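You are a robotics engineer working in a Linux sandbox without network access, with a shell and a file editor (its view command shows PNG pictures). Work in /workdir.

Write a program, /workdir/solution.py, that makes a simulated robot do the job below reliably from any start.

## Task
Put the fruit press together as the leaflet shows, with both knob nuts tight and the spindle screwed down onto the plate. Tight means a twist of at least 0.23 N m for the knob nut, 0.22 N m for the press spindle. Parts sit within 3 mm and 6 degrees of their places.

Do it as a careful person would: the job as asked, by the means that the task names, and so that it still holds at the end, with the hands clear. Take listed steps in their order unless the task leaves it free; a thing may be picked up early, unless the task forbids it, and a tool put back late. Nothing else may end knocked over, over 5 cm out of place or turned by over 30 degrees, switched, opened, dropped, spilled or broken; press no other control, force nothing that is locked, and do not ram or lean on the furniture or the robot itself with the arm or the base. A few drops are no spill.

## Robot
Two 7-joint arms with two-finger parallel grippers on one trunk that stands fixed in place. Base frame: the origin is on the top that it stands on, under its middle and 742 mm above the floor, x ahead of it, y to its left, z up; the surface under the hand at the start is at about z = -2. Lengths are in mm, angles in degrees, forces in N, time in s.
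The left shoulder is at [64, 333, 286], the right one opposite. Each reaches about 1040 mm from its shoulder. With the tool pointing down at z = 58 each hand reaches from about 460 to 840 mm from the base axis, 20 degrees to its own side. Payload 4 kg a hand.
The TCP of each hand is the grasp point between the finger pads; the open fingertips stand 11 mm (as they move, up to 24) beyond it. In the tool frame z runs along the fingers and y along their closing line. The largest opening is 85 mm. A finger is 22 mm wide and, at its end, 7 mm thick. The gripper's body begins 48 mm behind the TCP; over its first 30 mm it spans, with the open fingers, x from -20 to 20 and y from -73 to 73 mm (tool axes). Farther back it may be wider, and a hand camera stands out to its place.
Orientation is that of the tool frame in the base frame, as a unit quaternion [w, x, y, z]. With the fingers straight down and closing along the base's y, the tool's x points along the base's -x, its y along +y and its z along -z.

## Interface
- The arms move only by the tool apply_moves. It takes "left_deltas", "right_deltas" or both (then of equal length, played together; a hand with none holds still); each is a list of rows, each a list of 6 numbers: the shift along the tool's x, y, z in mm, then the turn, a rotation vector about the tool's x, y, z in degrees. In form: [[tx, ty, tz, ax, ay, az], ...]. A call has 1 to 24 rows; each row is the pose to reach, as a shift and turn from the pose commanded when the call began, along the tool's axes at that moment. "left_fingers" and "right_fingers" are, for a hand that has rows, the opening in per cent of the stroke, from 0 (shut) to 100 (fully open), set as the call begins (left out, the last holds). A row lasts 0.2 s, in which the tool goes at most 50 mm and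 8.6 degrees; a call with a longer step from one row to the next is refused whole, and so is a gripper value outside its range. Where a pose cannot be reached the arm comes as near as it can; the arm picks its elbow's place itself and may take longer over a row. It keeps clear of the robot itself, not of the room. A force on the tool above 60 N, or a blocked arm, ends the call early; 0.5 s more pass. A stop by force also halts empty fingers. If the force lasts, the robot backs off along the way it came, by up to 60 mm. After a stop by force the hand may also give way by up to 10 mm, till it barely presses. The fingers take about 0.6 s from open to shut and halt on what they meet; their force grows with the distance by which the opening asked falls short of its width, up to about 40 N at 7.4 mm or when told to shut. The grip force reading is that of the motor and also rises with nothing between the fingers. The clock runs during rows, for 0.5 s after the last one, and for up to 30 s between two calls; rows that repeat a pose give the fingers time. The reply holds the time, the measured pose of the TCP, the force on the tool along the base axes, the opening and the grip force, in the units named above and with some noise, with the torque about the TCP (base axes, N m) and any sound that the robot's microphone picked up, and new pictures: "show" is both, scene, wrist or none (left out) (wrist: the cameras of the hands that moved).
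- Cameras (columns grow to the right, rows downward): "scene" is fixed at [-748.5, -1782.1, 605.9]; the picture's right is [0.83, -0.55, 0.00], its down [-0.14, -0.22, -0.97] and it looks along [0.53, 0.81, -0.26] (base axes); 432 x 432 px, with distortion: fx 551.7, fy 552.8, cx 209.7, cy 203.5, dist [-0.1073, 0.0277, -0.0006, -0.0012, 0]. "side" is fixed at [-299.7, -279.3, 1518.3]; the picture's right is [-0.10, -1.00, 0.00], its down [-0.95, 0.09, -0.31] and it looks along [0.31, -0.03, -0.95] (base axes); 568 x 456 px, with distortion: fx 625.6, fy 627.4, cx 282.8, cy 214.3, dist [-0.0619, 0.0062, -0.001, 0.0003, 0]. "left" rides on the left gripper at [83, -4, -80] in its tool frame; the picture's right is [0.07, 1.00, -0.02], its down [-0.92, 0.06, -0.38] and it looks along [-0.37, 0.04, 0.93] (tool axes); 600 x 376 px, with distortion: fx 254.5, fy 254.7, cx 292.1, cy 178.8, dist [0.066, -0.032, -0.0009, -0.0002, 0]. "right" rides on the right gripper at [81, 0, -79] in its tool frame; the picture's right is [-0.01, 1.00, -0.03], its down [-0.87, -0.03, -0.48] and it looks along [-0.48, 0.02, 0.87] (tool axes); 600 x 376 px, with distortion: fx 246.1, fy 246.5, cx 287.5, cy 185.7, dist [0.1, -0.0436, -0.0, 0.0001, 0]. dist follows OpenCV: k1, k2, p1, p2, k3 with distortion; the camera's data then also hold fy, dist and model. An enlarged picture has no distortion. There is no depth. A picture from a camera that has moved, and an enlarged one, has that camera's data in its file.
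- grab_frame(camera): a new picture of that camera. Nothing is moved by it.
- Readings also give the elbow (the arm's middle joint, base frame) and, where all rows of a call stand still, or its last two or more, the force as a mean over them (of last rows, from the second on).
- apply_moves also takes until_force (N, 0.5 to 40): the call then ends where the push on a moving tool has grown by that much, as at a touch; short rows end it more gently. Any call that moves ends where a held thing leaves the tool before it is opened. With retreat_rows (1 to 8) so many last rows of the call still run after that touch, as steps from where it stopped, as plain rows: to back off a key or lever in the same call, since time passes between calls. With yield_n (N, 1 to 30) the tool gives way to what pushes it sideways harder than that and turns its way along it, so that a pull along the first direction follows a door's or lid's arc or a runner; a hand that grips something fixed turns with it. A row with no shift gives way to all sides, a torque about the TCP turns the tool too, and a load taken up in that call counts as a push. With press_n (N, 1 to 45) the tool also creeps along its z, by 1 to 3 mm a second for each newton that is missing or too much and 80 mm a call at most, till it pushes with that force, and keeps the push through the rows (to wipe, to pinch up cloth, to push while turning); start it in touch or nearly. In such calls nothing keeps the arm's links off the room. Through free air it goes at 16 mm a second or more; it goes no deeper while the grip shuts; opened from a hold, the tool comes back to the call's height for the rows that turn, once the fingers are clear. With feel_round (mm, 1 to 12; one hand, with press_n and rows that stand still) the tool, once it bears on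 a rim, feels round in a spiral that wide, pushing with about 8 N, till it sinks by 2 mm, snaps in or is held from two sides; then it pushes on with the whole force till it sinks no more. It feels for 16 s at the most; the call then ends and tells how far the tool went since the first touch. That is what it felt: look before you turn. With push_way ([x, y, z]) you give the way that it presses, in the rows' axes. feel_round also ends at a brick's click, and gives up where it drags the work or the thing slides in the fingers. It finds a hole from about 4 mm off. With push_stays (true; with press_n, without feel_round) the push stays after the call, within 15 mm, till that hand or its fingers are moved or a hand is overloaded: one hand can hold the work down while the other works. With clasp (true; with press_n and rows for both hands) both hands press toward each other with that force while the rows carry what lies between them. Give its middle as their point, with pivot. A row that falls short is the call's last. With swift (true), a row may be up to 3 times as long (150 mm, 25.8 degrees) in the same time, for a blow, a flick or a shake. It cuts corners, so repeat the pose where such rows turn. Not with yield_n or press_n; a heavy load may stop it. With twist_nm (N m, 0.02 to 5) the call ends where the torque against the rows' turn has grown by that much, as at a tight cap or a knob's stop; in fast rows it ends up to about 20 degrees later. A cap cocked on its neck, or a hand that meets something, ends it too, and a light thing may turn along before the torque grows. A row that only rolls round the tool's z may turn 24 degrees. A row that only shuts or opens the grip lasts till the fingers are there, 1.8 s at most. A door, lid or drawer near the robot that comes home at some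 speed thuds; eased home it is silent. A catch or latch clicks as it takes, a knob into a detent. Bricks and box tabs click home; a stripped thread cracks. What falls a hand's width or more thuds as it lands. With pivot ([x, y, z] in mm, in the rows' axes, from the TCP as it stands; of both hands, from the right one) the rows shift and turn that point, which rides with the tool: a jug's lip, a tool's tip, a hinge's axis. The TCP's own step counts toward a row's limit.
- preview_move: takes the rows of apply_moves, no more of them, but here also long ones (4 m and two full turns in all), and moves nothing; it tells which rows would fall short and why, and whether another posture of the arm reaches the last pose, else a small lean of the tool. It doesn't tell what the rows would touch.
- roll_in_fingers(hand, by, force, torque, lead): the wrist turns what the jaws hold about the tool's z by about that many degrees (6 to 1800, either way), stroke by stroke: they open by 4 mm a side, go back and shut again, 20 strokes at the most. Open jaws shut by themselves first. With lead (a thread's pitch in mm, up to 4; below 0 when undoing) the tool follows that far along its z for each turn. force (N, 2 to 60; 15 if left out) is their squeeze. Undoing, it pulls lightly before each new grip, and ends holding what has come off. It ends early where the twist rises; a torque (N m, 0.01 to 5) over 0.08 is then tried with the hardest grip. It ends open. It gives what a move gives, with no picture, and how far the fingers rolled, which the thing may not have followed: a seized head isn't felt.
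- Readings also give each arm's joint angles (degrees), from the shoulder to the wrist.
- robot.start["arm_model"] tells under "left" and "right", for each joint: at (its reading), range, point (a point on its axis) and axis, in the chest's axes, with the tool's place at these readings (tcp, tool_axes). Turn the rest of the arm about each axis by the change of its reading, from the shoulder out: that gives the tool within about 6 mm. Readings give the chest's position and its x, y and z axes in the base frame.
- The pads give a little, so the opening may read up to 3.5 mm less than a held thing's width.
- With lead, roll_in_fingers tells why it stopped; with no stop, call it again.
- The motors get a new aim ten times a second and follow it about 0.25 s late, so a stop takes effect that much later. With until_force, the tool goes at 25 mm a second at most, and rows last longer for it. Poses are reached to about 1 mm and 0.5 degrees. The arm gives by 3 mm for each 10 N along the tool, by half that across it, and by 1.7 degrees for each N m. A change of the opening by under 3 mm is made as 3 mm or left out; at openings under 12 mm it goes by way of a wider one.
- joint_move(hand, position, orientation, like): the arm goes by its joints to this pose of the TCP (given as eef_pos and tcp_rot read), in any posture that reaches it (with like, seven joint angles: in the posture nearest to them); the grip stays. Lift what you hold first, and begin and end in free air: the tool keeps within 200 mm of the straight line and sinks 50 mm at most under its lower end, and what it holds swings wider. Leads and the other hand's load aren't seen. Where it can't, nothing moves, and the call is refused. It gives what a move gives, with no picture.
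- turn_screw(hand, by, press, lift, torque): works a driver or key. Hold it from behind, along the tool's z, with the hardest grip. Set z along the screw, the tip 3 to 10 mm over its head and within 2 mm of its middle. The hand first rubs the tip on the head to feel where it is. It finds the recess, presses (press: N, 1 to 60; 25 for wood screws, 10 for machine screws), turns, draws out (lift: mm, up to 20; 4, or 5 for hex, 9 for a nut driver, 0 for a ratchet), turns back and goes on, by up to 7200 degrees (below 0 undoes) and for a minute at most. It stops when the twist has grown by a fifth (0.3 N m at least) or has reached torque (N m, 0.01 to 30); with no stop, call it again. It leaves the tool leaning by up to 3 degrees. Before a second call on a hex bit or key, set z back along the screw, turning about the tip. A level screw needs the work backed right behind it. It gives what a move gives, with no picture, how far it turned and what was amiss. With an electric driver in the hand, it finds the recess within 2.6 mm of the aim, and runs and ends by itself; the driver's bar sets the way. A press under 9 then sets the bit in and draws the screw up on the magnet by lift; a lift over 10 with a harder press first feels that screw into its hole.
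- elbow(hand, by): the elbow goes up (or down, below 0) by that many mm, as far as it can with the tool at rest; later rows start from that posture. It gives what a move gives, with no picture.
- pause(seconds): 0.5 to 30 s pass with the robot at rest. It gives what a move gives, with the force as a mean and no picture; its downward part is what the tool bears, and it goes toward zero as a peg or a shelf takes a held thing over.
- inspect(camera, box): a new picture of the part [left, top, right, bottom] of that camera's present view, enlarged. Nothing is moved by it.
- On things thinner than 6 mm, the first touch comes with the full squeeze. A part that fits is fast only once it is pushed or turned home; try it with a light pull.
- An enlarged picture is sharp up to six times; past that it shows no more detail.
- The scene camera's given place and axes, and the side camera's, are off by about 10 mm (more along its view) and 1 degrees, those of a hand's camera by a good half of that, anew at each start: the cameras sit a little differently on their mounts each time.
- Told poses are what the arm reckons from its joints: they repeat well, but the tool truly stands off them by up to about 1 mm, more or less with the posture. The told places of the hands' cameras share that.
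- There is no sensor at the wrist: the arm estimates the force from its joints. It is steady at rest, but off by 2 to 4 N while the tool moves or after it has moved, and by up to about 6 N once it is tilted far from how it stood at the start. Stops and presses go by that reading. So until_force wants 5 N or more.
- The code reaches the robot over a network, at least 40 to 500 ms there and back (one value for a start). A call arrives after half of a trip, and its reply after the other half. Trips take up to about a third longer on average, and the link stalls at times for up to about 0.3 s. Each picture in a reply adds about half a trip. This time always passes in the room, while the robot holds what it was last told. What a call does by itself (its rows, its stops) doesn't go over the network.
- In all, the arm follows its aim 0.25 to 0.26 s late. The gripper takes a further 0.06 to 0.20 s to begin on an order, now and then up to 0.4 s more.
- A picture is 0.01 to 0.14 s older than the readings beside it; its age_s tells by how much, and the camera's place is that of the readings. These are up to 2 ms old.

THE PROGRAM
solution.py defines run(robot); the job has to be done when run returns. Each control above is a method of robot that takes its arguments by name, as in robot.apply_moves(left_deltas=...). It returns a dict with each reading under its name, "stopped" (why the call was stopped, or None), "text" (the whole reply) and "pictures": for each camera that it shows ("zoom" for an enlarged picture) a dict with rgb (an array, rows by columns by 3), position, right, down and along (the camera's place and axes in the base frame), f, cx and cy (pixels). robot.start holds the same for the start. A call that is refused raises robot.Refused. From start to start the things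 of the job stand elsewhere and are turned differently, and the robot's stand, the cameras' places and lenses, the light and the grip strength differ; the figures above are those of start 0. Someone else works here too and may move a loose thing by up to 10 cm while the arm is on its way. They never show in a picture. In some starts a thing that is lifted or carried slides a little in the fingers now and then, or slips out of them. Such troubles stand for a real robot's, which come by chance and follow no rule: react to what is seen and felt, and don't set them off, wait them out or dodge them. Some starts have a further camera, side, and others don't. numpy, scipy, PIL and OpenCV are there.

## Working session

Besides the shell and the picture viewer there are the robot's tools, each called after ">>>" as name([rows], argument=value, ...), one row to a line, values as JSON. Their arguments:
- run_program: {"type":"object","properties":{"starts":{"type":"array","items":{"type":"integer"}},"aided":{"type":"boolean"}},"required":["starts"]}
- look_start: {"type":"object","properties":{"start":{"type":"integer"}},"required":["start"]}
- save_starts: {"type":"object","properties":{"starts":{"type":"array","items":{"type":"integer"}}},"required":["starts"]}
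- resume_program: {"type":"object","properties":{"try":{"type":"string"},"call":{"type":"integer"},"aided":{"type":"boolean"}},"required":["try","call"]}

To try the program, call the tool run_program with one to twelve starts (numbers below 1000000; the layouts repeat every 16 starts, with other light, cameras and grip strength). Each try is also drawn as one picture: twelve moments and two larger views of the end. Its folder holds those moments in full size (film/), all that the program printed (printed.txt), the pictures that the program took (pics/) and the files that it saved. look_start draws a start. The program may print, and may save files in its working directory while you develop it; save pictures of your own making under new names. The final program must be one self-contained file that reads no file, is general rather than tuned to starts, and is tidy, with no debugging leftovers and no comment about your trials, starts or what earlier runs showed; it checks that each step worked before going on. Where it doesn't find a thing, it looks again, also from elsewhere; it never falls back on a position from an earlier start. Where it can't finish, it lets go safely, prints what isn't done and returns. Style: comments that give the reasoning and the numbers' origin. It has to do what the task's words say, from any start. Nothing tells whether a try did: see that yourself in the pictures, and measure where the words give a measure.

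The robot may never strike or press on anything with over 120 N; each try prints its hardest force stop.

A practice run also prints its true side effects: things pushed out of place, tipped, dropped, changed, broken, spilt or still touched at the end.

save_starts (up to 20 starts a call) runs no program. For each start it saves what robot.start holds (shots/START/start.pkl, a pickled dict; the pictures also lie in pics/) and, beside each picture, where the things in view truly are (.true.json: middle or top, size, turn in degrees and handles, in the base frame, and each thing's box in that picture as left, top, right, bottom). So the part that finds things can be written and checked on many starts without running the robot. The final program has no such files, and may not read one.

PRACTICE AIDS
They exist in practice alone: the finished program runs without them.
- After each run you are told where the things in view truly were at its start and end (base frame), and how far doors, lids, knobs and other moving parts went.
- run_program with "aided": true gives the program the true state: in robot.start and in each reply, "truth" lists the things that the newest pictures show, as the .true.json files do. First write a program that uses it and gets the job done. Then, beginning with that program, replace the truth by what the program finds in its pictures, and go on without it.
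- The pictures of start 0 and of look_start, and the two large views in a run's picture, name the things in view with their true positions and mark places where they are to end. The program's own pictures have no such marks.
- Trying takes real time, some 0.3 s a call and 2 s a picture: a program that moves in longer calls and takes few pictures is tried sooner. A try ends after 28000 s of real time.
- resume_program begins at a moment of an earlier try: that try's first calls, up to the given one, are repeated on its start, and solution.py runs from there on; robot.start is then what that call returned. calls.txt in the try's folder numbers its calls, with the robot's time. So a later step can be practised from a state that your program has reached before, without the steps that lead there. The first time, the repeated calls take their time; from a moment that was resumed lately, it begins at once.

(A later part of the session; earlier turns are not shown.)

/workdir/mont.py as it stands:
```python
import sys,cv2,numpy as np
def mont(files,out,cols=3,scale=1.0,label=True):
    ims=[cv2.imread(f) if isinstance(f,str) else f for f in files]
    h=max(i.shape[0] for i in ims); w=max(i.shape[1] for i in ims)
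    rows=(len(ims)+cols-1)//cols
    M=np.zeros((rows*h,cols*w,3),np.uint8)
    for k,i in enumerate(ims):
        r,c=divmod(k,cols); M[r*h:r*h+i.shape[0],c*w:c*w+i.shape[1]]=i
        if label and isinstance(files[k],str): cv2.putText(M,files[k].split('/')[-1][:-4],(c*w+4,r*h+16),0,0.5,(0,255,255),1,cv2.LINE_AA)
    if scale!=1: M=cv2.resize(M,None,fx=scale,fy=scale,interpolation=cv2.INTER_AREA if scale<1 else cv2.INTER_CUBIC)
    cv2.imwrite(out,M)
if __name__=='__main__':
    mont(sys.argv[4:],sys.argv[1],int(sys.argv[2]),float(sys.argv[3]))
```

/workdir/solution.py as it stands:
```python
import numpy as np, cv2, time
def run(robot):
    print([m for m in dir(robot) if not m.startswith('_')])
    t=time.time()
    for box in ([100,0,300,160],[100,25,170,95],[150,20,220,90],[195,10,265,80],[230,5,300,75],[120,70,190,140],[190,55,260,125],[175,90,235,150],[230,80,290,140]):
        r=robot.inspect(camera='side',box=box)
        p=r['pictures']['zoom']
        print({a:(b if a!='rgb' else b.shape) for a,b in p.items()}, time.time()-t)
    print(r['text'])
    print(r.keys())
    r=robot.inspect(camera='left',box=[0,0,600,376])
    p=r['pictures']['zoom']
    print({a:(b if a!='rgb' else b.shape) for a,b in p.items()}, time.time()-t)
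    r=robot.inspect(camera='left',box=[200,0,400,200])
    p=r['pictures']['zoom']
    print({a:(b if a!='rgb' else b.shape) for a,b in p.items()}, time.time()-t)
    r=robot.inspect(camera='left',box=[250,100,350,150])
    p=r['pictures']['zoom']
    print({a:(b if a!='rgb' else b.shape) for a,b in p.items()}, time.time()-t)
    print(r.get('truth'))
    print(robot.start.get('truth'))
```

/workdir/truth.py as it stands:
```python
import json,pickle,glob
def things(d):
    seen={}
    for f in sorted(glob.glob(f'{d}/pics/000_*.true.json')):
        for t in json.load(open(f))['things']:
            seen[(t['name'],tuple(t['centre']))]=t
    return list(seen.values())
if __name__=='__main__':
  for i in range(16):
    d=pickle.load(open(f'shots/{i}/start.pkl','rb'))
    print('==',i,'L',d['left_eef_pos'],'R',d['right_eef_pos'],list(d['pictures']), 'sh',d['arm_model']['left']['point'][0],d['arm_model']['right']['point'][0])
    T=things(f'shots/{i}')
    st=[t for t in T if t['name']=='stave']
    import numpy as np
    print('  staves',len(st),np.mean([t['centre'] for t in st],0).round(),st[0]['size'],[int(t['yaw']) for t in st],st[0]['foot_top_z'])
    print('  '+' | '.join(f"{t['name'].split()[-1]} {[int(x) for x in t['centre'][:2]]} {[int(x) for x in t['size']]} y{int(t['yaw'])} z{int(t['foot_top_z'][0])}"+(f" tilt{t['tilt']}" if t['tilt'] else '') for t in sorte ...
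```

```bash
cd /workdir; sed -i 's/for i in range(16)/import sys\n  for i in sys.argv[1:]/' truth.py; python3 truth.py 0 16 32 1 17 33 8 1000
mkdir -p dev; cat > dev/base.py <<'E'
import numpy as np, cv2, time, pickle
from scipy.spatial.transform import Rotation as Rot
def rz(a): return Rot.from_euler('z',a,degrees=True).as_matrix()
def ry(a): return Rot.from_euler('y',a,degrees=True).as_matrix()
def rx(a): return Rot.from_euler('x',a,degrees=True).as_matrix()
DOWN=np.diag([-1.,1,-1])
def down(yaw,tilt=0): return rz(yaw)@DOWN@ry(tilt)
def q2R(q): return Rot.from_quat([q[1],q[2],q[3],q[0]]).as_matrix()
LOG=[]
class Arm:
    def __init__(s,robot,name):
        s.robot=robot;s.name=name;s.read(robot.start);s.cp,s.cR=s.p.copy(),s.R.copy()
    def read(s,r):
        n=s.name
        if n+'_eef_pos' in r:
            s.p=np.array(r[n+'_eef_pos'],float);s.R=q2R(r[n+'_tcp_rot']);s.q=r[n+'_joint angles'];s.F=np.array(r[n+'_ft_force']);s.op=r[n+'_opening']
    def rows(s,p,R,step=45,turn=8):
        d=s.cR.T@(np.array(p,float)-s.cp);w=Rot.from_matrix(s.cR.T@R).as_rotvec(degrees=True)
        n=max(1,int(np.ceil(max(np.linalg.norm(d)/step,np.linalg.norm(w)/turn))))
        return [list(np.r_[d,w]*(k+1)/n) for k in range(n)]
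    def go(s,p,R=None,fingers=None,step=45,turn=8,hold=1,**kw):
        R=s.cR if R is None else R
        while True:
            rows=s.rows(p,R,step,turn);last=len(rows)+hold<=24
            rows=rows+[rows[-1]]*hold if last else rows[:22]
            a={s.name+'_deltas':rows}
            if fingers is not None:a[s.name+'_fingers']=fingers
            r=s.robot.apply_moves(**a,**kw);s.read(r)
            e=np.array(rows[-1]);s.cp=s.cp+s.cR@e[:3];s.cR=s.cR@Rot.from_rotvec(e[3:],degrees=True).as_matrix()
            err=s.p-s.cp
            if r['stopped'] or np.linalg.norm(err)>3:
                print('!!',r['stopped'],err.round(1),notes(r));s.cp,s.cR=s.p.copy(),s.R.copy();return r
            if last:return r
    def grab(s,tag=''):
        r=s.robot.grab_frame(camera=s.name);s.pic=r['pictures'][s.name];LOG.append(dict(s.pic,tag=tag,arm=s.name,p=s.p,R=s.R,q=s.q,op=s.op,truth=r.get('truth')));return s.pic
    def zoom(s,P,rad,tag=''):
        c=s.pic;M=np.array([c['right'],c['down'],c['along']]);v=M@(np.array(P,float)-c['position'])
        u=c['f']*v[0]/v[2]+c['cx'];w=c['f']*v[1]/v[2]+c['cy'];h=c['f']*rad/v[2]
        return s.box([max(0,u-h),max(0,w-h),min(600,u+h),min(376,w+h)],tag)
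    def box(s,b,tag=''):
        r=s.robot.inspect(camera=s.name,box=[float(x) for x in b]);z=r['pictures']['zoom'];LOG.append(dict(z,tag=tag,arm=s.name,p=s.p,R=s.R,q=s.q,op=s.op));return z
def notes(r):
    return [l for l in r['text'].split('\n') if not l.startswith(('left_','right_','chest','clock'))]
def save(n='log.pkl'): pickle.dump(LOG,open(n,'wb'))
E
cat > dev/e1.py <<'E'
def view(a,P,yaw,tilt,dist,rad,tag):
    R=down(yaw,tilt)
    cam=np.array([82,0,-80.]);al=np.array([-0.25,0,0.968])
    p=np.array(P)-R@(cam+al*dist)
    t=time.time();r=a.go(p,R)
    print(tag,p.round(),'err',(a.p-a.cp).round(2),Rot.from_matrix(a.cR.T@a.R).as_rotvec(degrees=True).round(2),a.q,a.F,round(time.time()-t,1),notes(r))
    a.grab(tag);a.zoom(P,rad,tag)
def run(robot):
    L=Arm(robot,'left');R=Arm(robot,'right')
    r=robot.preview_move(left_deltas=[[0,0,-100,0,0,0],[-500,0,0,0,0,0]]);print(r)
    r=robot.preview_move(left_deltas=[[100,0,0,0,0,0],[100,0,0,0,0,120],[100,0,0,0,0,240]]);print(r)
    r=robot.preview_move(left_deltas=[[100,0,0,0,0,0]]);print(r)
    r=L.go([400,150,330]);print(r['text'])
    r=robot.grab_frame(camera='left');print(r['text'])
    for yaw,tilt in((0,10),(-60,10),(-60,-25)):
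        view(L,[322,58,5],yaw,tilt,300,90,'ring')
    for yaw,tilt in((-60,-30),(-60,10),(0,10),(0,-20)):
        view(L,[375,-170,60],yaw,tilt,380,140,'base')
    view(L,[108,28,5],-60,10,380,120,'beam')
    view(L,[108,28,5],-130,-20,330,100,'beam')
    view(L,[336,247,40],-130,-30,330,60,'plate')
    view(L,[301,355,0],-170,-30,300,25,'nut')
    view(L,[301,355,0],-170,10,250,25,'nut')
    view(R,[414,-638,0],-30,10,300,70,'hoop')
    view(R,[414,-638,0],-30,-25,300,70,'hoop')
    view(R,[409,-445,50],-30,10,300,70,'spindle')
    view(R,[409,-445,50],50,-25,300,70,'spindle')
    view(R,[252,-421,50],84,-20,330,100,'rack')
    view(R,[252,-421,50],140,-20,330,100,'rack')
    view(R,[252,-421,50],174,10,330,100,'rack')
    save()
E
cat dev/base.py dev/e1.py > solution.py
```

```text
== 0 L [369.8, -71.3, 364.2] R [61.7, -675.6, 382.3] ['scene', 'right', 'left', 'side'] sh [60.0, 330.0, -128.3] [60.0, -330.0, -128.3]
  staves 8 [ 115. -554.   57.] [32.0, 14.0, 109.0] [49, 49, 49, 49, -128, -131, -131, -131] [2.0, 111.0]
  beam [122, -67] [226, 33, 30] y-95 z-2 | hoop [304, -48] [115, 115, 20] y-105 z-2 | nut [155, 217] [32, 32, 17] y-84 z-2 | nut [258, 179] [32, 32, 17] y-114 z-2 | leaflet [498, -239] [444, 203, 280] y-90 z-2 | spindle [293, -550] [102, 22, 89] y132 z4 | plate [340, 133] [82, 82, 96] y-63 z-2 | ring [199, -766] [137, 158, 21] y-91 z-2
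== 16 L [540.3, -59.1, 302.5] R [62.8, -677.6, 431.2] ['scene', 'right', 'left', 'side'] sh [60.0, 330.0, -128.3] [60.0, -330.0, -128.3]
  staves 8 [ 115. -554.   57.] [32.0, 14.0, 109.0] [49, 49, 49, 49, -128, -131, -131, -131] [2.0, 111.0]
  beam [122, -67] [226, 33, 30] y-95 z-2 | hoop [304, -48] [115, 115, 20] y-105 z-2 | nut [155, 217] [32, 32, 17] y-84 z-2 | nut [258, 179] [32, 32, 17] y-114 z-2 | leaflet [498, -239] [444, 203, 280] y-90 z-2 | spindle [293, -550] [102, 22, 89] y132 z4 | plate [340, 133] [82, 82, 96] y-63 z-2 | ring [200, -766] [137, 158, 21] y-91 z-2
== 32 L [455.9, -58.7, 363.4] R [61.8, -676.3, 348.4] ['scene', 'right', 'left', 'side'] sh [60.0, 330.0, -128.3] [60.0, -330.0, -128.3]
  staves 8 [ 115. -554.   57.] [32.0, 14.0, 109.0] [49, 49, 49, 49, -128, -131, -131, -131] [2.0, 111.0]
  beam [122, -67] [226, 33, 30] y-95 z-2 | hoop [304, -48] [115, 115, 20] y-105 z-2 | nut [155, 217] [32, 32, 17] y-84 z-2 | nut [258, 179] [32, 32, 17] y-114 z-2 | leaflet [498, -239] [444, 203, 280] y-90 z-2 | spindle [293, -550] [102, 22, 89] y132 z4 | plate [340, 133] [82, 82, 96] y-63 z-2 | ring [199, -766] [137, 158, 21] y-91 z-2
== 1 L [422.1, 463.4, 392.3] R [376.7, 3.0, 355.0] ['scene', 'right', 'left', 'side'] sh [60.0, 330.0, -128.3] [60.0, -330.0, -128.3]
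  staves 8 [208.  80.  60.] [34.0, 15.0, 118.0] [84, 84, 84, 84, -93, -96, -96, -96] [2.0, 119.0]
  beam [213, 472] [243, 36, 32] y-93 z-2 | hoop [260, -170] [124, 124, 22] y-117 z-2 | nut [272, 742] [34, 34, 18] y-132 z-2 | nut [356, 618] [34, 34, 18] y-106 z-2 | spindle [447, -36] [110, 24, 96] y121 z3 | plate [465, 614] [88, 88, 103] y-110 z-2 | block [447, -35] [80, 80, 42] y-115 z-2 | ring [388, 478] [148, 170, 23] y-101 z-2
== 17 L [407.5, 476.6, 382.5] R [369.6, 69.6, 424.7] ['scene', 'right', 'left', 'side'] sh [60.0, 330.0, -128.3] [60.0, -330.0, -128.3]
  staves 8 [208.  80.  60.] [34.0, 15.0, 118.0] [84, 84, 84, 84, -93, -96, -96, -96] [2.0, 119.0]
  beam [213, 472] [243, 36, 32] y-93 z-2 | hoop [260, -170] [124, 124, 22] y-117 z-2 | nut [272, 742] [34, 34, 18] y-132 z-2 | nut [356, 618] [34, 34, 18] y-106 z-2 | spindle [447, -36] [110, 24, 96] y121 z3 | plate [465, 614] [88, 88, 103] y-110 z-2 | block [447, -35] [80, 80, 42] y-115 z-2 | ring [388, 478] [148, 170, 23] y-101 z-2
== 33 L [373.0, 561.7, 407.7] R [374.2, 35.4, 308.7] ['scene', 'right', 'left', 'side'] sh [60.0, 330.0, -128.3] [60.0, -330.0, -128.3]
  staves 8 [208.  80.  60.] [34.0, 15.0, 118.0] [84, 84, 84, 84, -93, -96, -96, -96] [2.0, 119.0]
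  beam [213, 472] [243, 36, 32] y-93 z-2 | hoop [260, -170] [124, 124, 22] y-117 z-2 | nut [272, 742] [34, 34, 18] y-132 z-2 | nut [356, 618] [34, 34, 18] y-106 z-2 | spindle [447, -36] [110, 24, 96] y121 z3 | plate [465, 614] [88, 88, 103] y-110 z-2 | block [447, -35] [80, 80, 42] y-115 z-2 | ring [388, 478] [148, 170, 23] y-101 z-2
== 8 L [540.5, -58.7, 330.7] R [322.0, -499.3, 390.4] ['scene', 'right', 'left', 'side'] sh [60.0, 330.0, -128.3] [60.0, -330.0, -128.3]
  staves 8 [ 252. -421.   51.] [31.0, 14.0, 109.0] [84, 84, 80, 84, -96, -96, -96, -96] [-4.0, 105.0]
  beam [108, 28] [225, 33, 30] y-80 z-8 | hoop [414, -638] [115, 115, 20] y-47 z-8 | nut [214, 224] [31, 31, 17] y-53 z-8 | nut [301, 355] [31, 31, 17] y-95 z-8 | leaflet [613, -226] [424, 194, 268] y-97 z-8 | spindle [409, -445] [102, 22, 89] y148 z-2 | plate [336, 247] [81, 81, 95] y-30 z-8 | ring [322, 58] [137, 157, 21] y-86 z-8
== 1000 L [543.0, -7.9, 295.0] R [378.4, -500.0, 393.2] ['scene', 'right', 'left', 'side'] sh [60.0, 330.0, -128.3] [60.0, -330.0, -128.3]
  staves 8 [ 252. -421.   51.] [31.0, 14.0, 109.0] [84, 84, 80, 84, -96, -96, -96, -96] [-4.0, 105.0]
  beam [108, 28] [225, 33, 30] y-80 z-8 | hoop [414, -638] [115, 115, 20] y-47 z-8 | nut [214, 224] [31, 31, 17] y-53 z-8 | nut [301, 355] [31, 31, 17] y-95 z-8 | leaflet [613, -226] [424, 194, 268] y-97 z-8 | spindle [409, -445] [102, 22, 89] y148 z-2 | plate [336, 247] [81, 81, 95] y-30 z-8 | ring [322, 58] [137, 157, 21] y-86 z-8
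```

>>> run_program(starts=[8], aided=true)

```text
start 8: the program crashed; ended at 33 s after 35 calls; force stops 0; side effects: none; picture: runs/004_start8/film.png
truly, at the start (base frame, mm): stave ring middle [322.0, 58.0, 3.0], turned -86.0 degrees; stave middle [230.0, -349.0, 51.0], turned 84.0 degrees; stave middle [225.0, -395.0, 51.0], turned 84.0 degrees; stave middle [221.0, -441.0, 51.0], turned 80.0 degrees; stave middle [216.0, -487.0, 51.0], turned 84.0 degrees; stave middle [288.0, -355.0, 51.0], turned -96.0 degrees; stave middle [283.0, -401.0, 51.0], turned -96.0 degrees; stave middle [278.0, -447.0, 51.0], turned -96.0 degrees; stave middle [274.0, -493.0, 51.0], turned -96.0 degrees; iron hoop middle [414.0, -638.0, 3.0], turned -47.0 degrees; pressing plate middle [336.0, 247.0, 40.0], turned -30.0 degrees; cross beam middle [108.0, 28.0, 7.0], turned -80.0 degrees; knob nut middle [214.0, 224.0, 1.0], turned -53.0 degrees; knob nut middle [301.0, 355.0, 1.0], turned -95.0 degrees; press spindle middle [409.0, -445.0, 42.0], turned 148.0 degrees; leaflet middle [613.0, -226.0, 126.0], turned -97.0 degrees
truly, at the end (base frame, mm): stave ring middle [322.0, 58.0, 3.0], turned -86.0 degrees; stave middle [230.0, -349.0, 51.0], turned 84.0 degrees; stave middle [225.0, -395.0, 51.0], turned 84.0 degrees; stave middle [221.0, -441.0, 51.0], turned 80.0 degrees; stave middle [216.0, -487.0, 51.0], turned 84.0 degrees; stave middle [288.0, -355.0, 51.0], turned -96.0 degrees; stave middle [283.0, -401.0, 51.0], turned -96.0 degrees; stave middle [278.0, -447.0, 51.0], turned -96.0 degrees; stave middle [274.0, -493.0, 51.0], turned -96.0 degrees; iron hoop middle [414.0, -638.0, 3.0], turned -47.0 degrees; pressing plate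 middle [336.0, 247.0, 40.0], turned -30.0 degrees; cross beam middle [108.0, 28.0, 7.0], turned -80.0 degrees; knob nut middle [214.0, 224.0, 1.0], turned -53.0 degrees; knob nut middle [301.0, 355.0, 1.0], turned -95.0 degrees; press spindle middle [409.0, -445.0, 42.0], turned 148.0 degrees; spindle block middle [409.0, -445.0, 12.0], turned -89.0 degrees
approached as far as the arm can: row 3 (row 3: joint 6 at its end (1 is at the shoulder); short by 5.0 mm and 8.0 degrees)', "left joints allow a turn about the tool's z of: [10.0, -350.0]"]
base [ 264. -170.  326.] err [-0.24 -0.3   0.87] [ 0.23 -0.04 -0.04] [84.1, 27.9, 9.1, 69.6, 15.6, 78.2, 101.2] [-2.3 -0.1  0.7] 1.5 ["left joints allow a turn about the tool's z of: [80.0, -290.0]"]
beam [127.  -4. 291.] err [0.31 0.6  0.58] [0.22 0.06 0.25] [70.2, 13.1, -7.0, 95.6, -1.6, 80.9, 163.4] [-2.3 -0.4  0.8] 1.6 ["left joints allow a turn about the tool's z of: [10.0, -360.0]"]
beam [161.  91. 230.] err [0.36 0.01 0.07] [ 0.33 -0.05 -0.01] [-5.6, 69.3, -128.5, 127.8, 50.3, 84.0, 175.4] [-1.7 -1.7  1.1] 2.3 ["left joints allow a turn about the tool's z of: [30.0, -360.0]"]
!! None [-163.7 -160.4  -10.8] ['left hand out of reach, approached as far as the arm can: row 3 (row 3: joint 6, 7 at its end (1 is at the shoulder); short by 8.0 mm and 0.0 degrees)', "left joints allow a turn about the tool's z of: [0.0, -360.0]"]
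plate [413. 339. 247.] err [0. 0. 0.] [0. 0. 0.] [-7.8, 92.4, -154.3, 122.7, 46.8, 117.3, 175.5] [-1.  -5.2 -1.5] 0.9 ['left hand out of reach, approached as far as the arm can: row 3 (row 3: joint 6, 7 at its end (1 is at the shoulder); short by 8.0 mm and 0.0 degrees)', "left joints allow a turn about the tool's z of: [0.0, -360.0]"]
Traceback (most recent call last):
  File "solution.py", line 65, in run
    view(L,[336,247,40],-130,-30,330,60,'plate')
    ~~~~^^^^^^^^^^^^^^^^^^^^^^^^^^^^^^^^^^^^^^^^
  File "solution.py", line 51, in view
    a.grab(tag);a.zoom(P,rad,tag)
                ~~~~~~^^^^^^^^^^^
  File "solution.py", line 39, in zoom
    return s.box([max(0,u-h),max(0,w-h),min(600,u+h),min(376,w+h)],tag)
           ~~~~~^^^^^^^^^^^^^^^^^^^^^^^^^^^^^^^^^^^^^^^^^^^^^^^^^^^^^^^
  File "solution.py", line 41, in box
    r=s.robot.inspect(camera=s.name,box=[float(x) for x in b]);z=r['pictures']['zoom'];LOG.append(dict(z,tag=tag,arm=s.name,p=s.p,R=s.R,q=s.q,op=s.op));return z
Refused: -23.593231358074334 is not a number from 0 to 376
```

```bash
cd /workdir; cut -c1-900 runs/004_start8/printed.txt | head -48;  python3 mont.py v/a.png 3 1 runs/004_start8/pics/*_zoom.png
```

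```text
{'stopped': None, 'text': 'left hand would fall short: row 1, 2 (row 1: joint 6 at its end (1 is at the shoulder); short by 56.0 mm and 0.0 degrees; no clear posture reaches the last pose from here)', 'left hand would fall short': 'row 1, 2 (row 1: joint 6 at its end (1 is at the shoulder); short by 56.0 mm and 0.0 degrees; no clear posture reaches the last pose from here)', 'truth': [{'name': 'stave ring', 'centre': [322.0, 58.0, 3.0], 'size': [137.0, 157.0, 21.0], 'yaw': -86.0, 'tilt': 0, 'foot_top_z': [-8.0, 14.0]}, {'name': 'stave', 'centre': [230.0, -349.0, 51.0], 'size': [31.0, 14.0, 109.0], 'yaw': 84.0, 'tilt': 0, 'foot_top_z': [-4.0, 105.0]}, {'name': 'stave', 'centre': [225.0, -395.0, 51.0], 'size': [31.0, 14.0, 109.0], 'yaw': 84.0, 'tilt': 0, 'foot_top_z': [-4.0, 105.0]}, {'name': 'stave', 'centre': [221.0, -441.0, 51.0], 'size': [31.0, 14.0, 109.0], 'yaw': 80.0, 'tilt': 0, 'fo
{'stopped': None, 'text': 'left hand would fall short: row 2, 3 (row 2: joint 6, 7 at its end (1 is at the shoulder); short by 1.0 mm and 41.0 degrees; another posture of the arm reaches the last pose)', 'left hand would fall short': 'row 2, 3 (row 2: joint 6, 7 at its end (1 is at the shoulder); short by 1.0 mm and 41.0 degrees; another posture of the arm reaches the last pose)', 'truth': [{'name': 'stave ring', 'centre': [322.0, 58.0, 3.0], 'size': [137.0, 157.0, 21.0], 'yaw': -86.0, 'tilt': 0, 'foot_top_z': [-8.0, 14.0]}, {'name': 'stave', 'centre': [230.0, -349.0, 51.0], 'size': [31.0, 14.0, 109.0], 'yaw': 84.0, 'tilt': 0, 'foot_top_z': [-4.0, 105.0]}, {'name': 'stave', 'centre': [225.0, -395.0, 51.0], 'size': [31.0, 14.0, 109.0], 'yaw': 84.0, 'tilt': 0, 'foot_top_z': [-4.0, 105.0]}, {'name': 'stave', 'centre': [221.0, -441.0, 51.0], 'size': [31.0, 14.0, 109.0], 'yaw': 80.0,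 'tilt': 
{'stopped': None, 'text': 'every row is in reach', 'every row is in reach': '', 'truth': [{'name': 'stave ring', 'centre': [322.0, 58.0, 3.0], 'size': [137.0, 157.0, 21.0], 'yaw': -86.0, 'tilt': 0, 'foot_top_z': [-8.0, 14.0]}, {'name': 'stave', 'centre': [230.0, -349.0, 51.0], 'size': [31.0, 14.0, 109.0], 'yaw': 84.0, 'tilt': 0, 'foot_top_z': [-4.0, 105.0]}, {'name': 'stave', 'centre': [225.0, -395.0, 51.0], 'size': [31.0, 14.0, 109.0], 'yaw': 84.0, 'tilt': 0, 'foot_top_z': [-4.0, 105.0]}, {'name': 'stave', 'centre': [221.0, -441.0, 51.0], 'size': [31.0, 14.0, 109.0], 'yaw': 80.0, 'tilt': 0, 'foot_top_z': [-4.0, 105.0]}, {'name': 'stave', 'centre': [216.0, -487.0, 51.0], 'size': [31.0, 14.0, 109.0], 'yaw': 84.0, 'tilt': 0, 'foot_top_z': [-4.0, 105.0]}, {'name': 'stave', 'centre': [288.0, -355.0, 51.0], 'size': [31.0, 14.0, 109.0], 'yaw': -96.0, 'tilt': 0, 'foot_top_z': [-4.0, 105.0]}, {'
clock: 2.9
left_eef_pos: [399.2, 150.3, 330.0]
left_tcp_rot: [0.001, 0.0, 1.0, -0.001]
left_ft_force: [-1.1, -1.9, -0.2]
left_torque: [0.38, -0.12, -0.04]
left_opening: 85.3
left_grip_force: 0.1
left_joint angles: [18.4, 10.8, -11.4, 90.5, 2.1, 78.9, 150.0]
left_elbow: [135.0, 311.1, 698.9]
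right_eef_pos: [322.4, -498.9, 390.3]
right_tcp_rot: [0.001, -0.001, 1.0, 0.0]
right_ft_force: [0.8, 1.2, -0.7]
right_torque: [-0.13, 0.14, 0.05]
right_opening: 85.3
right_grip_force: 0.2
right_joint angles: [-32.0, -0.4, 1.1, 91.6, -0.1, 88.7, -146.9]
right_elbow: [54.9, -333.0, 707.2]
left joints allow a turn about the tool's z of: [30.0, -330.0]
chest position: [-0.1, 0.1, 285.6]
chest axes: [[1.0, 0.0, 0.0], [0.0, 1.0, 0.0], [0.0, 0.0, 1.0]]
taken
ring [365.  58. 211.] err [-0.33  0.1   0.31] [-0.23 -0.02 -0.02] [28.4, 25.5, -12.7, 93.9, -0.9, 69.0, 140.1] [-0.8 -0.8  0.3] 1.0 ["left joints allow a turn about the tool's z of: [100.0, -360.0]"]
ring [344.  20. 211.] err [0.19 0.11 0.01] [ 0.11  0.02 -0.27] [27.3, 31.6, -33.8, 89.0, 17.8, 75.2, 175.1] [-2.7  1.  -0.7] 1.5 ["left joints allow a turn about the tool's z of: [40.0, -360.0]"]
ring [281. 130. 199.] err [-0.61  0.29  0.55] [ 0.14 -0.17 -0.02] [-61.4, 21.5, -107.1, 140.0, 32.1, 24.8, 170.8] [-1.1 -2.7 -0.5] 1.6 ["left joints allow a turn about the tool's z of: [80.0, -360.0]"]
base [297. -36. 303.] err [-0.61  0.11  0.82] [-0.01 -0.01 -0.29] [-21.4, 18.1, -92.9, 114.2, 34.2, 40.3, 151.6] [-1.8 -0.4  0.5] 1.3 ["left joints allow a turn about the tool's z of: [60.0, -360.0]"]
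!! None [-11.9  21.2  -5.3] ['left hand out of reach, approached as far as the arm can: row 5 (row 5: joint 6, 7 at its end (1 is at the shoulder); short by 25.0 mm and 5.0 degrees)', "left joints allow a turn about the tool's z of: [0.0, -350.0]"]
base [ 394. -202.  346.] err [0. 0. 0.] [0. 0. 0.] [52.7, 56.1, -44.9, 15.1, 38.7, 117.6, 175.4] [-1.8  0.5 -0.4] 1.9 ['left hand out of reach, approached as far as the arm can: row 5 (row 5: joint 6, 7 at its end (1 is at the shoulder); short by 25.0 mm and 5.0 degrees)', "left joints allow a turn about the tool's z of: [0.0, -350.0]"]
!! None [-24.1  -6.6  -5.1] ['left hand out of reach, approached as far as the arm can: row 3 (row 3: joint 6 at its end (1 is at the shoulder); short by 5.0 mm and 8.0 degrees)', "left joints allow a turn about the tool's z of: [10.0, -350.0]"]
base [ 412. -170.  346.] err [0. 0. 0.] [0. 0. 0.] [55.8, 53.9, -2.6, 14.8, 0.5, 116.7, 167.7] [-2.8 -1.6 -1. ] 1.2 ['left hand out of reach, approached as far as the arm can: row 3 (row 3: joint 6 at its end (1 is at the shoulder); short by 5.0 mm and 8.0 degrees)', "left joints allow a turn about the tool's z of: [10.0, -350.0]"]
base [ 264. -170.  326.] err [-0.24 -0.3   0.87] [ 0.23 -0.04 -0.04] [84.1, 27.9, 9.1, 69.6, 15.6, 78.2, 101.2] [-2.3 -0.1  0.7] 1.5 ["left joints allow a turn about the tool's z of: [80.0, -290.0]"]
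beam [127.  -4. 291.] err [0.31 0.6  0.58] [0.22 0.06 0.25] [70.2, 13.1, -7.0, 95.6, -1.6, 80.9, 163.4] [-2.3 -0.4  0.8] 1.6 ["left joints allow a turn about the tool's z of: [10.0, -360.0]"]
beam [161.  91. 230.] err [0.36 0.01 0.07] [ 0.33 -0.05 -0.01] [-5.6, 69.3, -128.5, 127.8, 50.3, 84.0, 175.4] [-1.7 -1.7  1.1] 2.3 ["left joints allow a turn about the tool's z of: [30.0, -360.0]"]
!! None [-163.7 -160.4  -10.8] ['left hand out of reach, approached as far as the arm can: row 3 (row 3: joint 6, 7 at its end (1 is at the shoulder); short by 8.0 mm and 0.0 degrees)', "left joints allow a turn about the tool's z of: [0.0, -360.0]"]
plate [413. 339. 247.] err [0. 0. 0.] [0. 0. 0.] [-7.8, 92.4, -154.3, 122.7, 46.8, 117.3, 175.5] [-1.  -5.2 -1.5] 0.9 ['left hand out of reach, approached as far as the arm can: row 3 (row 3: joint 6, 7 at its end (1 is at the shoulder); short by 8.0 mm and 0.0 degrees)', "left joints allow a turn about the tool's z of: [0.0, -360.0]"]
Traceback (most recent call last):
  File "solution.py", line 65, in run
    view(L,[336,247,40],-130,-30,330,60,'plate')
    ~~~~^^^^^^^^^^^^^^^^^^^^^^^^^^^^^^^^^^^^^^^^
  File "solution.py", line 51, in view
    a.grab(tag);a.zoom(P,rad,tag)
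                ~~~~~~^^^^^^^^^^^
```

View /workdir/v/a.png

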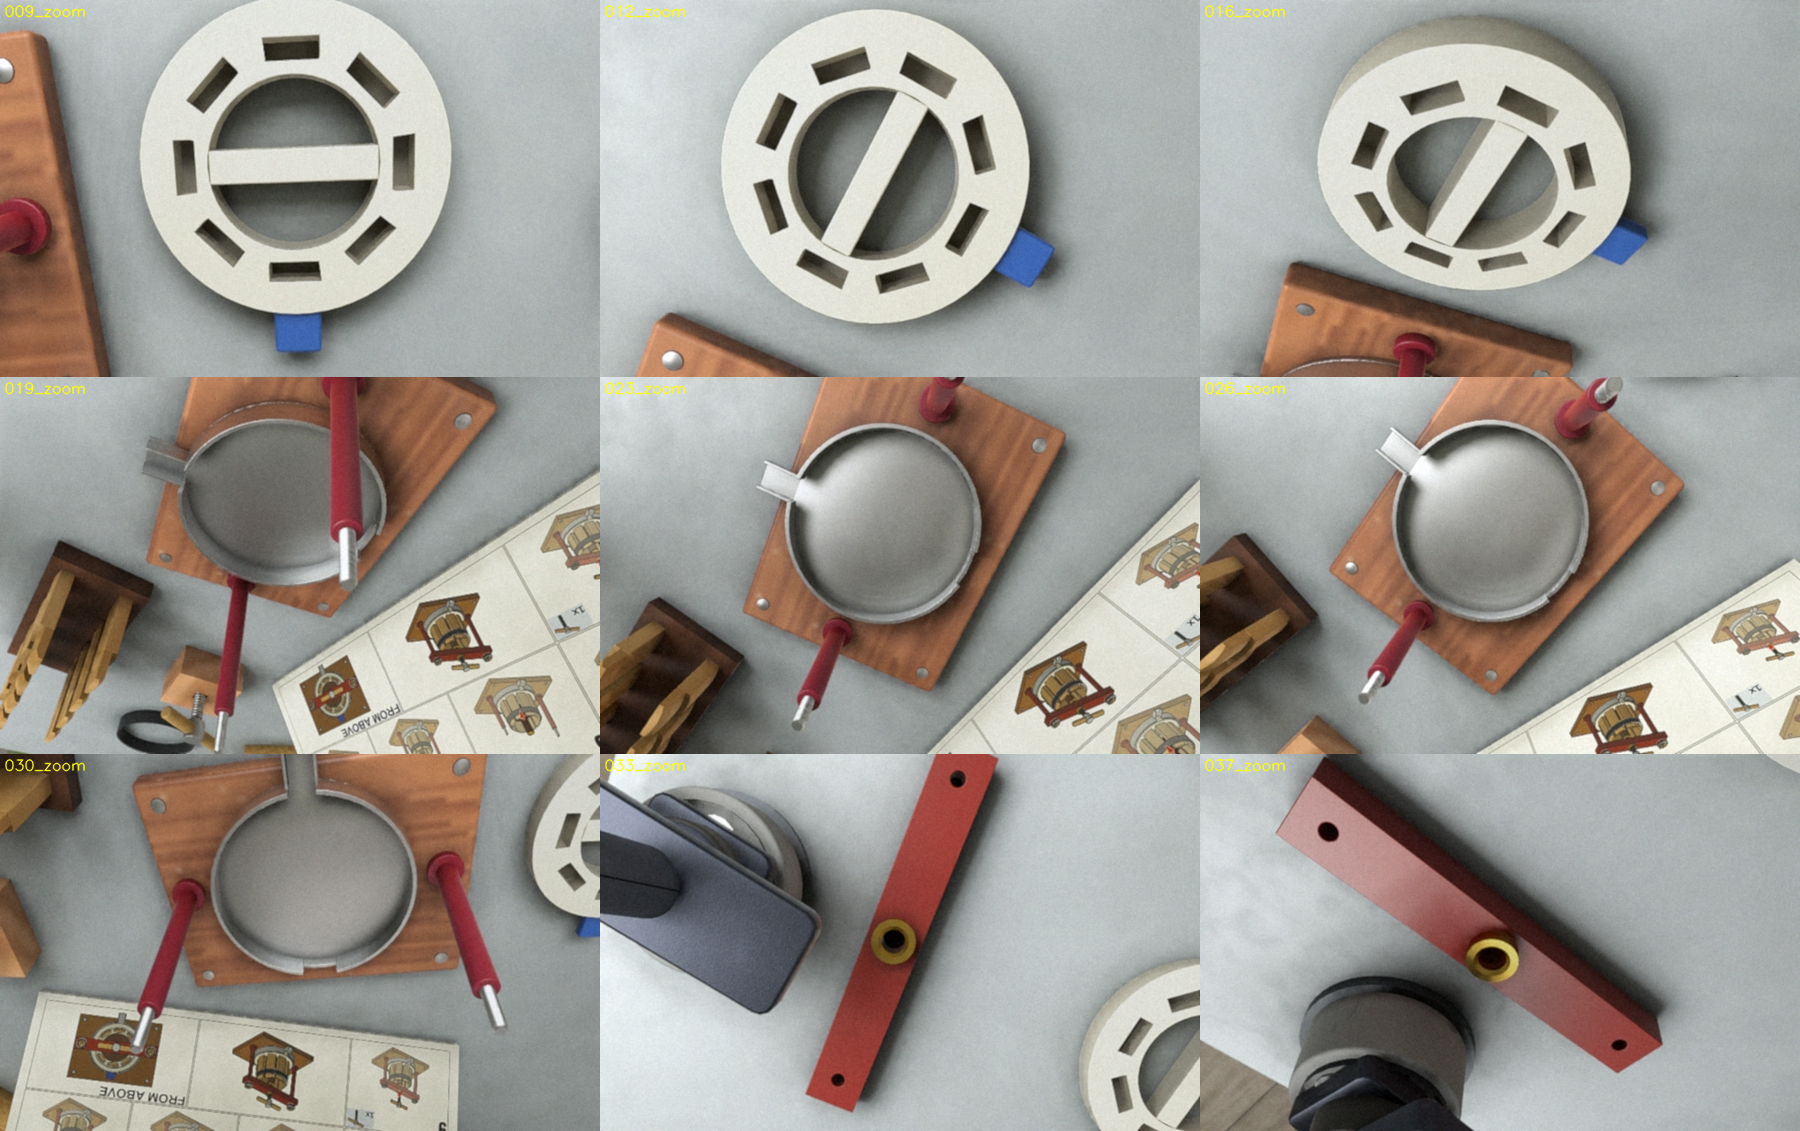

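```bash
cd /workdir; cat >> dev/base.py <<'E'
def wrap(a): return (a+180)%360-180
def joints(name,p,R):
    sg=1 if name=='left' else -1
    S=np.array([60,330.*sg,286]);W=np.array(p)-309.5*R[:,2];v=W-S;d=np.linalg.norm(v)
    c=(d*d-420.8**2-314.3**2)/(2*420.8*314.3)
    if abs(c)>1:return None
    q4=np.arccos(c);az=np.arctan2(v[1],v[0]);q2=np.arctan2(np.hypot(v[0],v[1]),v[2])-np.arctan2(314.3*np.sin(q4),420.8+314.3*np.cos(q4))
    M=(rz(np.degrees(az))@ry(np.degrees(q2+q4))).T@R
    a,b,c=Rot.from_matrix(M).as_euler('ZYZ',degrees=True)
    return np.array([-sg*np.degrees(az),np.degrees(q2),0,np.degrees(q4),sg*a,b,sg*wrap(c+180)])
def margin(name,p,R):
    q=joints(name,p,R)
    if q is None:return -99
    return min(145-q[3],q[3]-10,117-q[5],170-abs(q[6]))
def yawof(R):
    z=R[:,2];ax=np.cross(z,[0,0,-1.]);n=np.linalg.norm(ax)
    T=Rot.from_rotvec(ax/n*np.arctan2(n,-z[2])).as_matrix() if n>1e-9 else np.eye(3)
    x=T@R[:,0];y=np.degrees(np.arctan2(-x[1],-x[0]))
    return y,Rot.from_matrix(down(y).T@R).as_rotvec(degrees=True)
def follow(s,poses,fingers=None,**kw):
    poses=list(poses)+[poses[-1]]
    while poses:
        part,poses=poses[:24],poses[24:]
        rows=[list(np.r_[s.cR.T@(p-s.cp),Rot.from_matrix(s.cR.T@R).as_rotvec(degrees=True)]) for p,R in part]
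        a={s.name+'_deltas':rows}
        if fingers is not None:a[s.name+'_fingers']=fingers
        r=s.robot.apply_moves(**a,**kw);s.read(r);s.cp,s.cR=part[-1]
        err=s.p-s.cp
        if r['stopped'] or np.linalg.norm(err)>3:
            print('!!',r['stopped'],err.round(1),notes(r));s.cp,s.cR=s.p.copy(),s.R.copy();return r
    return r
def swing(s,p,R,**kw):
    S=np.array([60,330. if s.name=='left' else -330])
    def cyl(p,R):
        v=p[:2]-S;az=np.degrees(np.arctan2(v[1],v[0]));y,t=yawof(R)
        q=joints(s.name,p,R);rel=wrap(y-az-180)
        if q is not None:
            ref=-q[6]*(1 if s.name=='left' else -1);rel=ref+wrap(rel-ref)
        return np.r_[az,np.linalg.norm(v),p[2],rel,t]
    a,b=cyl(s.cp,s.cR),cyl(np.array(p,float),R)
    def pose(c): return np.r_[S+c[1]*np.array([np.cos(np.radians(c[0])),np.sin(np.radians(c[0]))]),c[2]],down(c[0]+c[3]+180)@Rot.from_rotvec(c[4:],degrees=True).as_matrix()
    n=1
    while True:
        P=[pose(a+(b-a)*k/n) for k in range(n+1)]
        if all(np.linalg.norm(u[0]-v[0])<45 and np.degrees(Rot.from_matrix(u[1].T@v[1]).magnitude())<8.3 for u,v in zip(P,P[1:])):break
        n+=1+n//8
    return follow(s,P[1:],**kw)
def view(a,P,yaw,tilt,dist,rad,tag,al=(-0.25,0,0.968)):
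    R=down(yaw,tilt)
    cam=np.array([82,0,-80.]);al=np.array(al)
    p=np.array(P)-R@(cam+al*dist)
    m=margin(a.name,p,R)
    if m<2:
        print('skip',tag,yaw,tilt,joints(a.name,p,R));return
    t=time.time();r=swing(a,p,R)
    print(tag,p.round(),'err',(a.p-a.cp).round(1),a.q,joints(a.name,p,R).round(),round(time.time()-t,1))
    a.grab(tag);a.zoom(P,rad,tag)
E
cat > dev/e2.py <<'E'
def run(robot):
    L=Arm(robot,'left');R=Arm(robot,'right')
    swing(L,[400,300,330],down(-60))
    for f in (100,75,50,25,0):
        L.go(L.cp,fingers=f,hold=3);print(L.op);L.grab('fing');L.box([150,188,450,376],'fing')
    L.go(L.cp,fingers=100,hold=3)
    view(L,[336,247,40],-90,-30,330,60,'plate')
    view(L,[336,247,40],-150,-10,330,60,'plate')
    view(L,[301,355,0],-170,-35,300,25,'nut')
    view(L,[301,355,0],-170,10,250,25,'nut')
    view(R,[414,-638,0],30,10,300,70,'hoop')
    view(R,[414,-638,0],30,-25,300,70,'hoop')
    view(R,[409,-445,50],30,10,300,70,'spindle')
    view(R,[409,-445,50],58,-35,300,70,'spindle')
    view(R,[252,-421,50],84,-35,330,100,'rack');R.zoom([216,-487,60],60,'stave')
    view(R,[252,-421,50],130,-35,330,100,'rack');R.zoom([274,-493,60],60,'stave')
    view(R,[252,-421,50],174,-25,380,100,'rack')
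    view(R,[262,-421,50],174,10,330,100,'rack');R.zoom([278,-447,105],30,'stave')
    for yaw,tilt in((174,10),(130,-15),(90,-35),(90,10),(60,-10),(-90+360,-10),(-90+360,-35),(-130+360,-15)):
        view(R,[375,-170,80],yaw,tilt,380,140,'base')
    save()
E
cat dev/base.py dev/e2.py > solution.py
```

```text
(no output)
```

>>> run_program(starts=[8], aided=true)

```text
start 8: the program ran to its end; ended at 84 s after 79 calls; force stops 0; side effects: none; picture: runs/005_start8/film.png
truly, at the start (base frame, mm): stave ring middle [322.0, 58.0, 3.0], turned -86.0 degrees; stave middle [230.0, -349.0, 51.0], turned 84.0 degrees; stave middle [225.0, -395.0, 51.0], turned 84.0 degrees; stave middle [221.0, -441.0, 51.0], turned 80.0 degrees; stave middle [216.0, -487.0, 51.0], turned 84.0 degrees; stave middle [288.0, -355.0, 51.0], turned -96.0 degrees; stave middle [283.0, -401.0, 51.0], turned -96.0 degrees; stave middle [278.0, -447.0, 51.0], turned -96.0 degrees; stave middle [274.0, -493.0, 51.0], turned -96.0 degrees; iron hoop middle [414.0, -638.0, 3.0], turned -47.0 degrees; pressing plate middle [336.0, 247.0, 40.0], turned -30.0 degrees; cross beam middle [108.0, 28.0, 7.0], turned -80.0 degrees; knob nut middle [214.0, 224.0, 1.0], turned -53.0 degrees; knob nut middle [301.0, 355.0, 1.0], turned -95.0 degrees; press spindle middle [409.0, -445.0, 42.0], turned 148.0 degrees; leaflet middle [613.0, -226.0, 126.0], turned -97.0 degrees
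truly, at the end (base frame, mm): stave ring middle [322.0, 58.0, 3.0], turned -86.0 degrees; stave middle [230.0, -349.0, 51.0], turned 84.0 degrees; stave middle [225.0, -395.0, 51.0], turned 84.0 degrees; stave middle [221.0, -441.0, 51.0], turned 80.0 degrees; stave middle [216.0, -487.0, 51.0], turned 84.0 degrees; stave middle [288.0, -355.0, 51.0], turned -96.0 degrees; stave middle [283.0, -401.0, 51.0], turned -96.0 degrees; stave middle [278.0, -447.0, 51.0], turned -96.0 degrees; stave middle [274.0, -493.0, 51.0], turned -96.0 degrees; iron hoop middle [414.0, -638.0, 3.0], turned -47.0 degrees; pressing plate middle [336.0, 247.0, 40.0], turned -30.0 degrees; cross beam middle [108.0, 28.0, 7.0], turned -80.0 degrees; knob nut middle [214.0, 224.0, 1.0], turned -53.0 degrees; knob nut middle [301.0, 355.0, 1.0], turned -95.0 degrees; press spindle middle [409.0, -445.0, 42.0], turned 148.0 degrees; juice funnel middle [584.0, 456.0, 58.0], turned -82.0 degrees
. ] [35.9, 10.2, 36.4, 103.9, -11.2, 76.8, -26.2] [  6.  10.   0. 103.  -6.  76. -34.] 1.5
nut [414. 375. 176.] err [-1.1 -0.2  0.3] [6.5, 41.9, 25.8, 84.3, -12.1, 92.6, 11.7] [-8. 41.  0. 83. -1. 91. -2.] 1.1
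skip nut -170 10 [ -3.01389705  -8.1044218    0.         148.35432893   2.43236347
  29.84514183  -8.99107546]
hoop [ 452. -616.  206.] err [ 0.6  0.9 -1. ] [-31.3, 32.3, -1.0, 82.5, 9.8, 70.6, -123.2] [ -31.   32.    0.   83.    9.   70. -123.] 1.2
hoop [ 342. -679.  194.] err [-0.1  0.6 -0. ] [-78.3, 28.5, -15.1, 98.3, -21.0, 58.1, -73.4] [-68.  27.   0.  99. -29.  61. -66.] 1.2
spindle [ 447. -423.  256.] err [ 0.3  0.7 -0.3] [-17.6, 21.2, -12.6, 91.5, 10.9, 76.2, -147.9] [  -9.   21.    0.   92.    6.   76. -143.] 1.4
spindle [ 348. -542.  226.] err [0.2 0.6 0.2] [-89.5, 28.5, -39.4, 104.0, -16.3, 67.0, -62.1] [-62.  23.   0. 105. -31.  74. -45.] 1.5
rack [ 238. -558.  246.] err [-0.5 -0.2  0. ] [-96.7, 30.0, -41.7, 98.0, -2.9, 85.9, -40.6] [-69.  24.   0.  99. -15.  89. -23.] 1.0
rack [ 341. -527.  246.] err [ 0.7  0.2 -0.2] [-66.5, 43.0, -49.0, 80.7, 13.2, 100.5, -34.1] [-40.  34.   0.  82.  -6.  99.  -9.] 1.3
rack [ 385. -435.  305.] err [0.  0.4 0.1] [-49.3, 36.0, -61.6, 81.0, 23.6, 105.2, -18.5] [-15.  23.   0.  82.   4.  99.   8.] 1.2
rack [ 221. -417.  286.] err [ 0.2 -0.3 -0.2] [-83.2, -27.4, -23.0, 127.9, -19.6, 72.8, 61.5] [-37. -24.   0. 129.  -6.  67.  33.] 1.6
base [ 338. -166.  366.] err [-0.2  0.1 -0.3] [-82.3, -44.8, -53.6, 99.4, -39.9, 98.0, 19.6] [ 37.  -4.   0. 101.   7.  76. -44.] 1.5
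base [ 431. -237.  355.] err [-0.7 -0.6  0.3] [-131.5, -35.4, -93.9, 80.1, -40.3, 110.3, -18.6] [  4.  15.   0.  82. -12.  92. -54.] 1.3
base [ 375. -346.  308.] err [-0.3  0.5  0.1] [-159.7, -30.1, -98.6, 102.4, -43.6, 107.6, -21.8] [-32.  12.   0. 104. -29.  85. -50.] 1.2
base [ 375. -133.  366.] err [ 0.4 -0.6  0.7] [-95.7, -45.6, -72.9, 81.0, -35.8, 106.3, -75.8] [  39.   12.    0.   83.    8.   91. -129.] 1.7
base [ 344. -224.  361.] err [-0.  -0.3  0.5] [-95.8, -36.6, -56.0, 102.2, -40.3, 101.0, -81.1] [  13.   -7.    0.  104.   -8.   76. -132.] 1.2
base [ 375. -107.  361.] err [-0.3 -0.1  0.1] [-108.0, -19.5, -130.9, 79.4, -5.5, 91.7, 66.1] [41. 15.  0. 80.  8. 92. 49.] 4.3
base [375.   6. 308.] err [-0.7 -0.4 -0.1] [-106.7, -48.2, -134.8, 51.2, -3.4, 111.8, 56.4] [ 58.  43.   0.  52.  19. 114.  35.] 1.0
base [ 431. -103.  355.] err [-0.3  0.7  0.3] [-121.9, -35.1, -125.6, 61.6, -18.4, 107.2, 39.8] [ 34.  28.   0.  63.   4. 104.  16.] 1.7
```

```bash
cd /workdir; ls runs/005_start8; f=(runs/005_start8/pics/*_zoom.png); echo ${#f[@]}; python3 mont.py v/a.png 3 1 ${f[@]:5:12};  python3 mont.py v/b.png 3 1 ${f[@]:17:2} ${f[@]:0:5} runs/005_start8/pics/000_left.png runs/005_start8/pics/000_right.png
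```

```text
calls.txt
film
film.png
log.pkl
pics
printed.txt
solution.py
27
```

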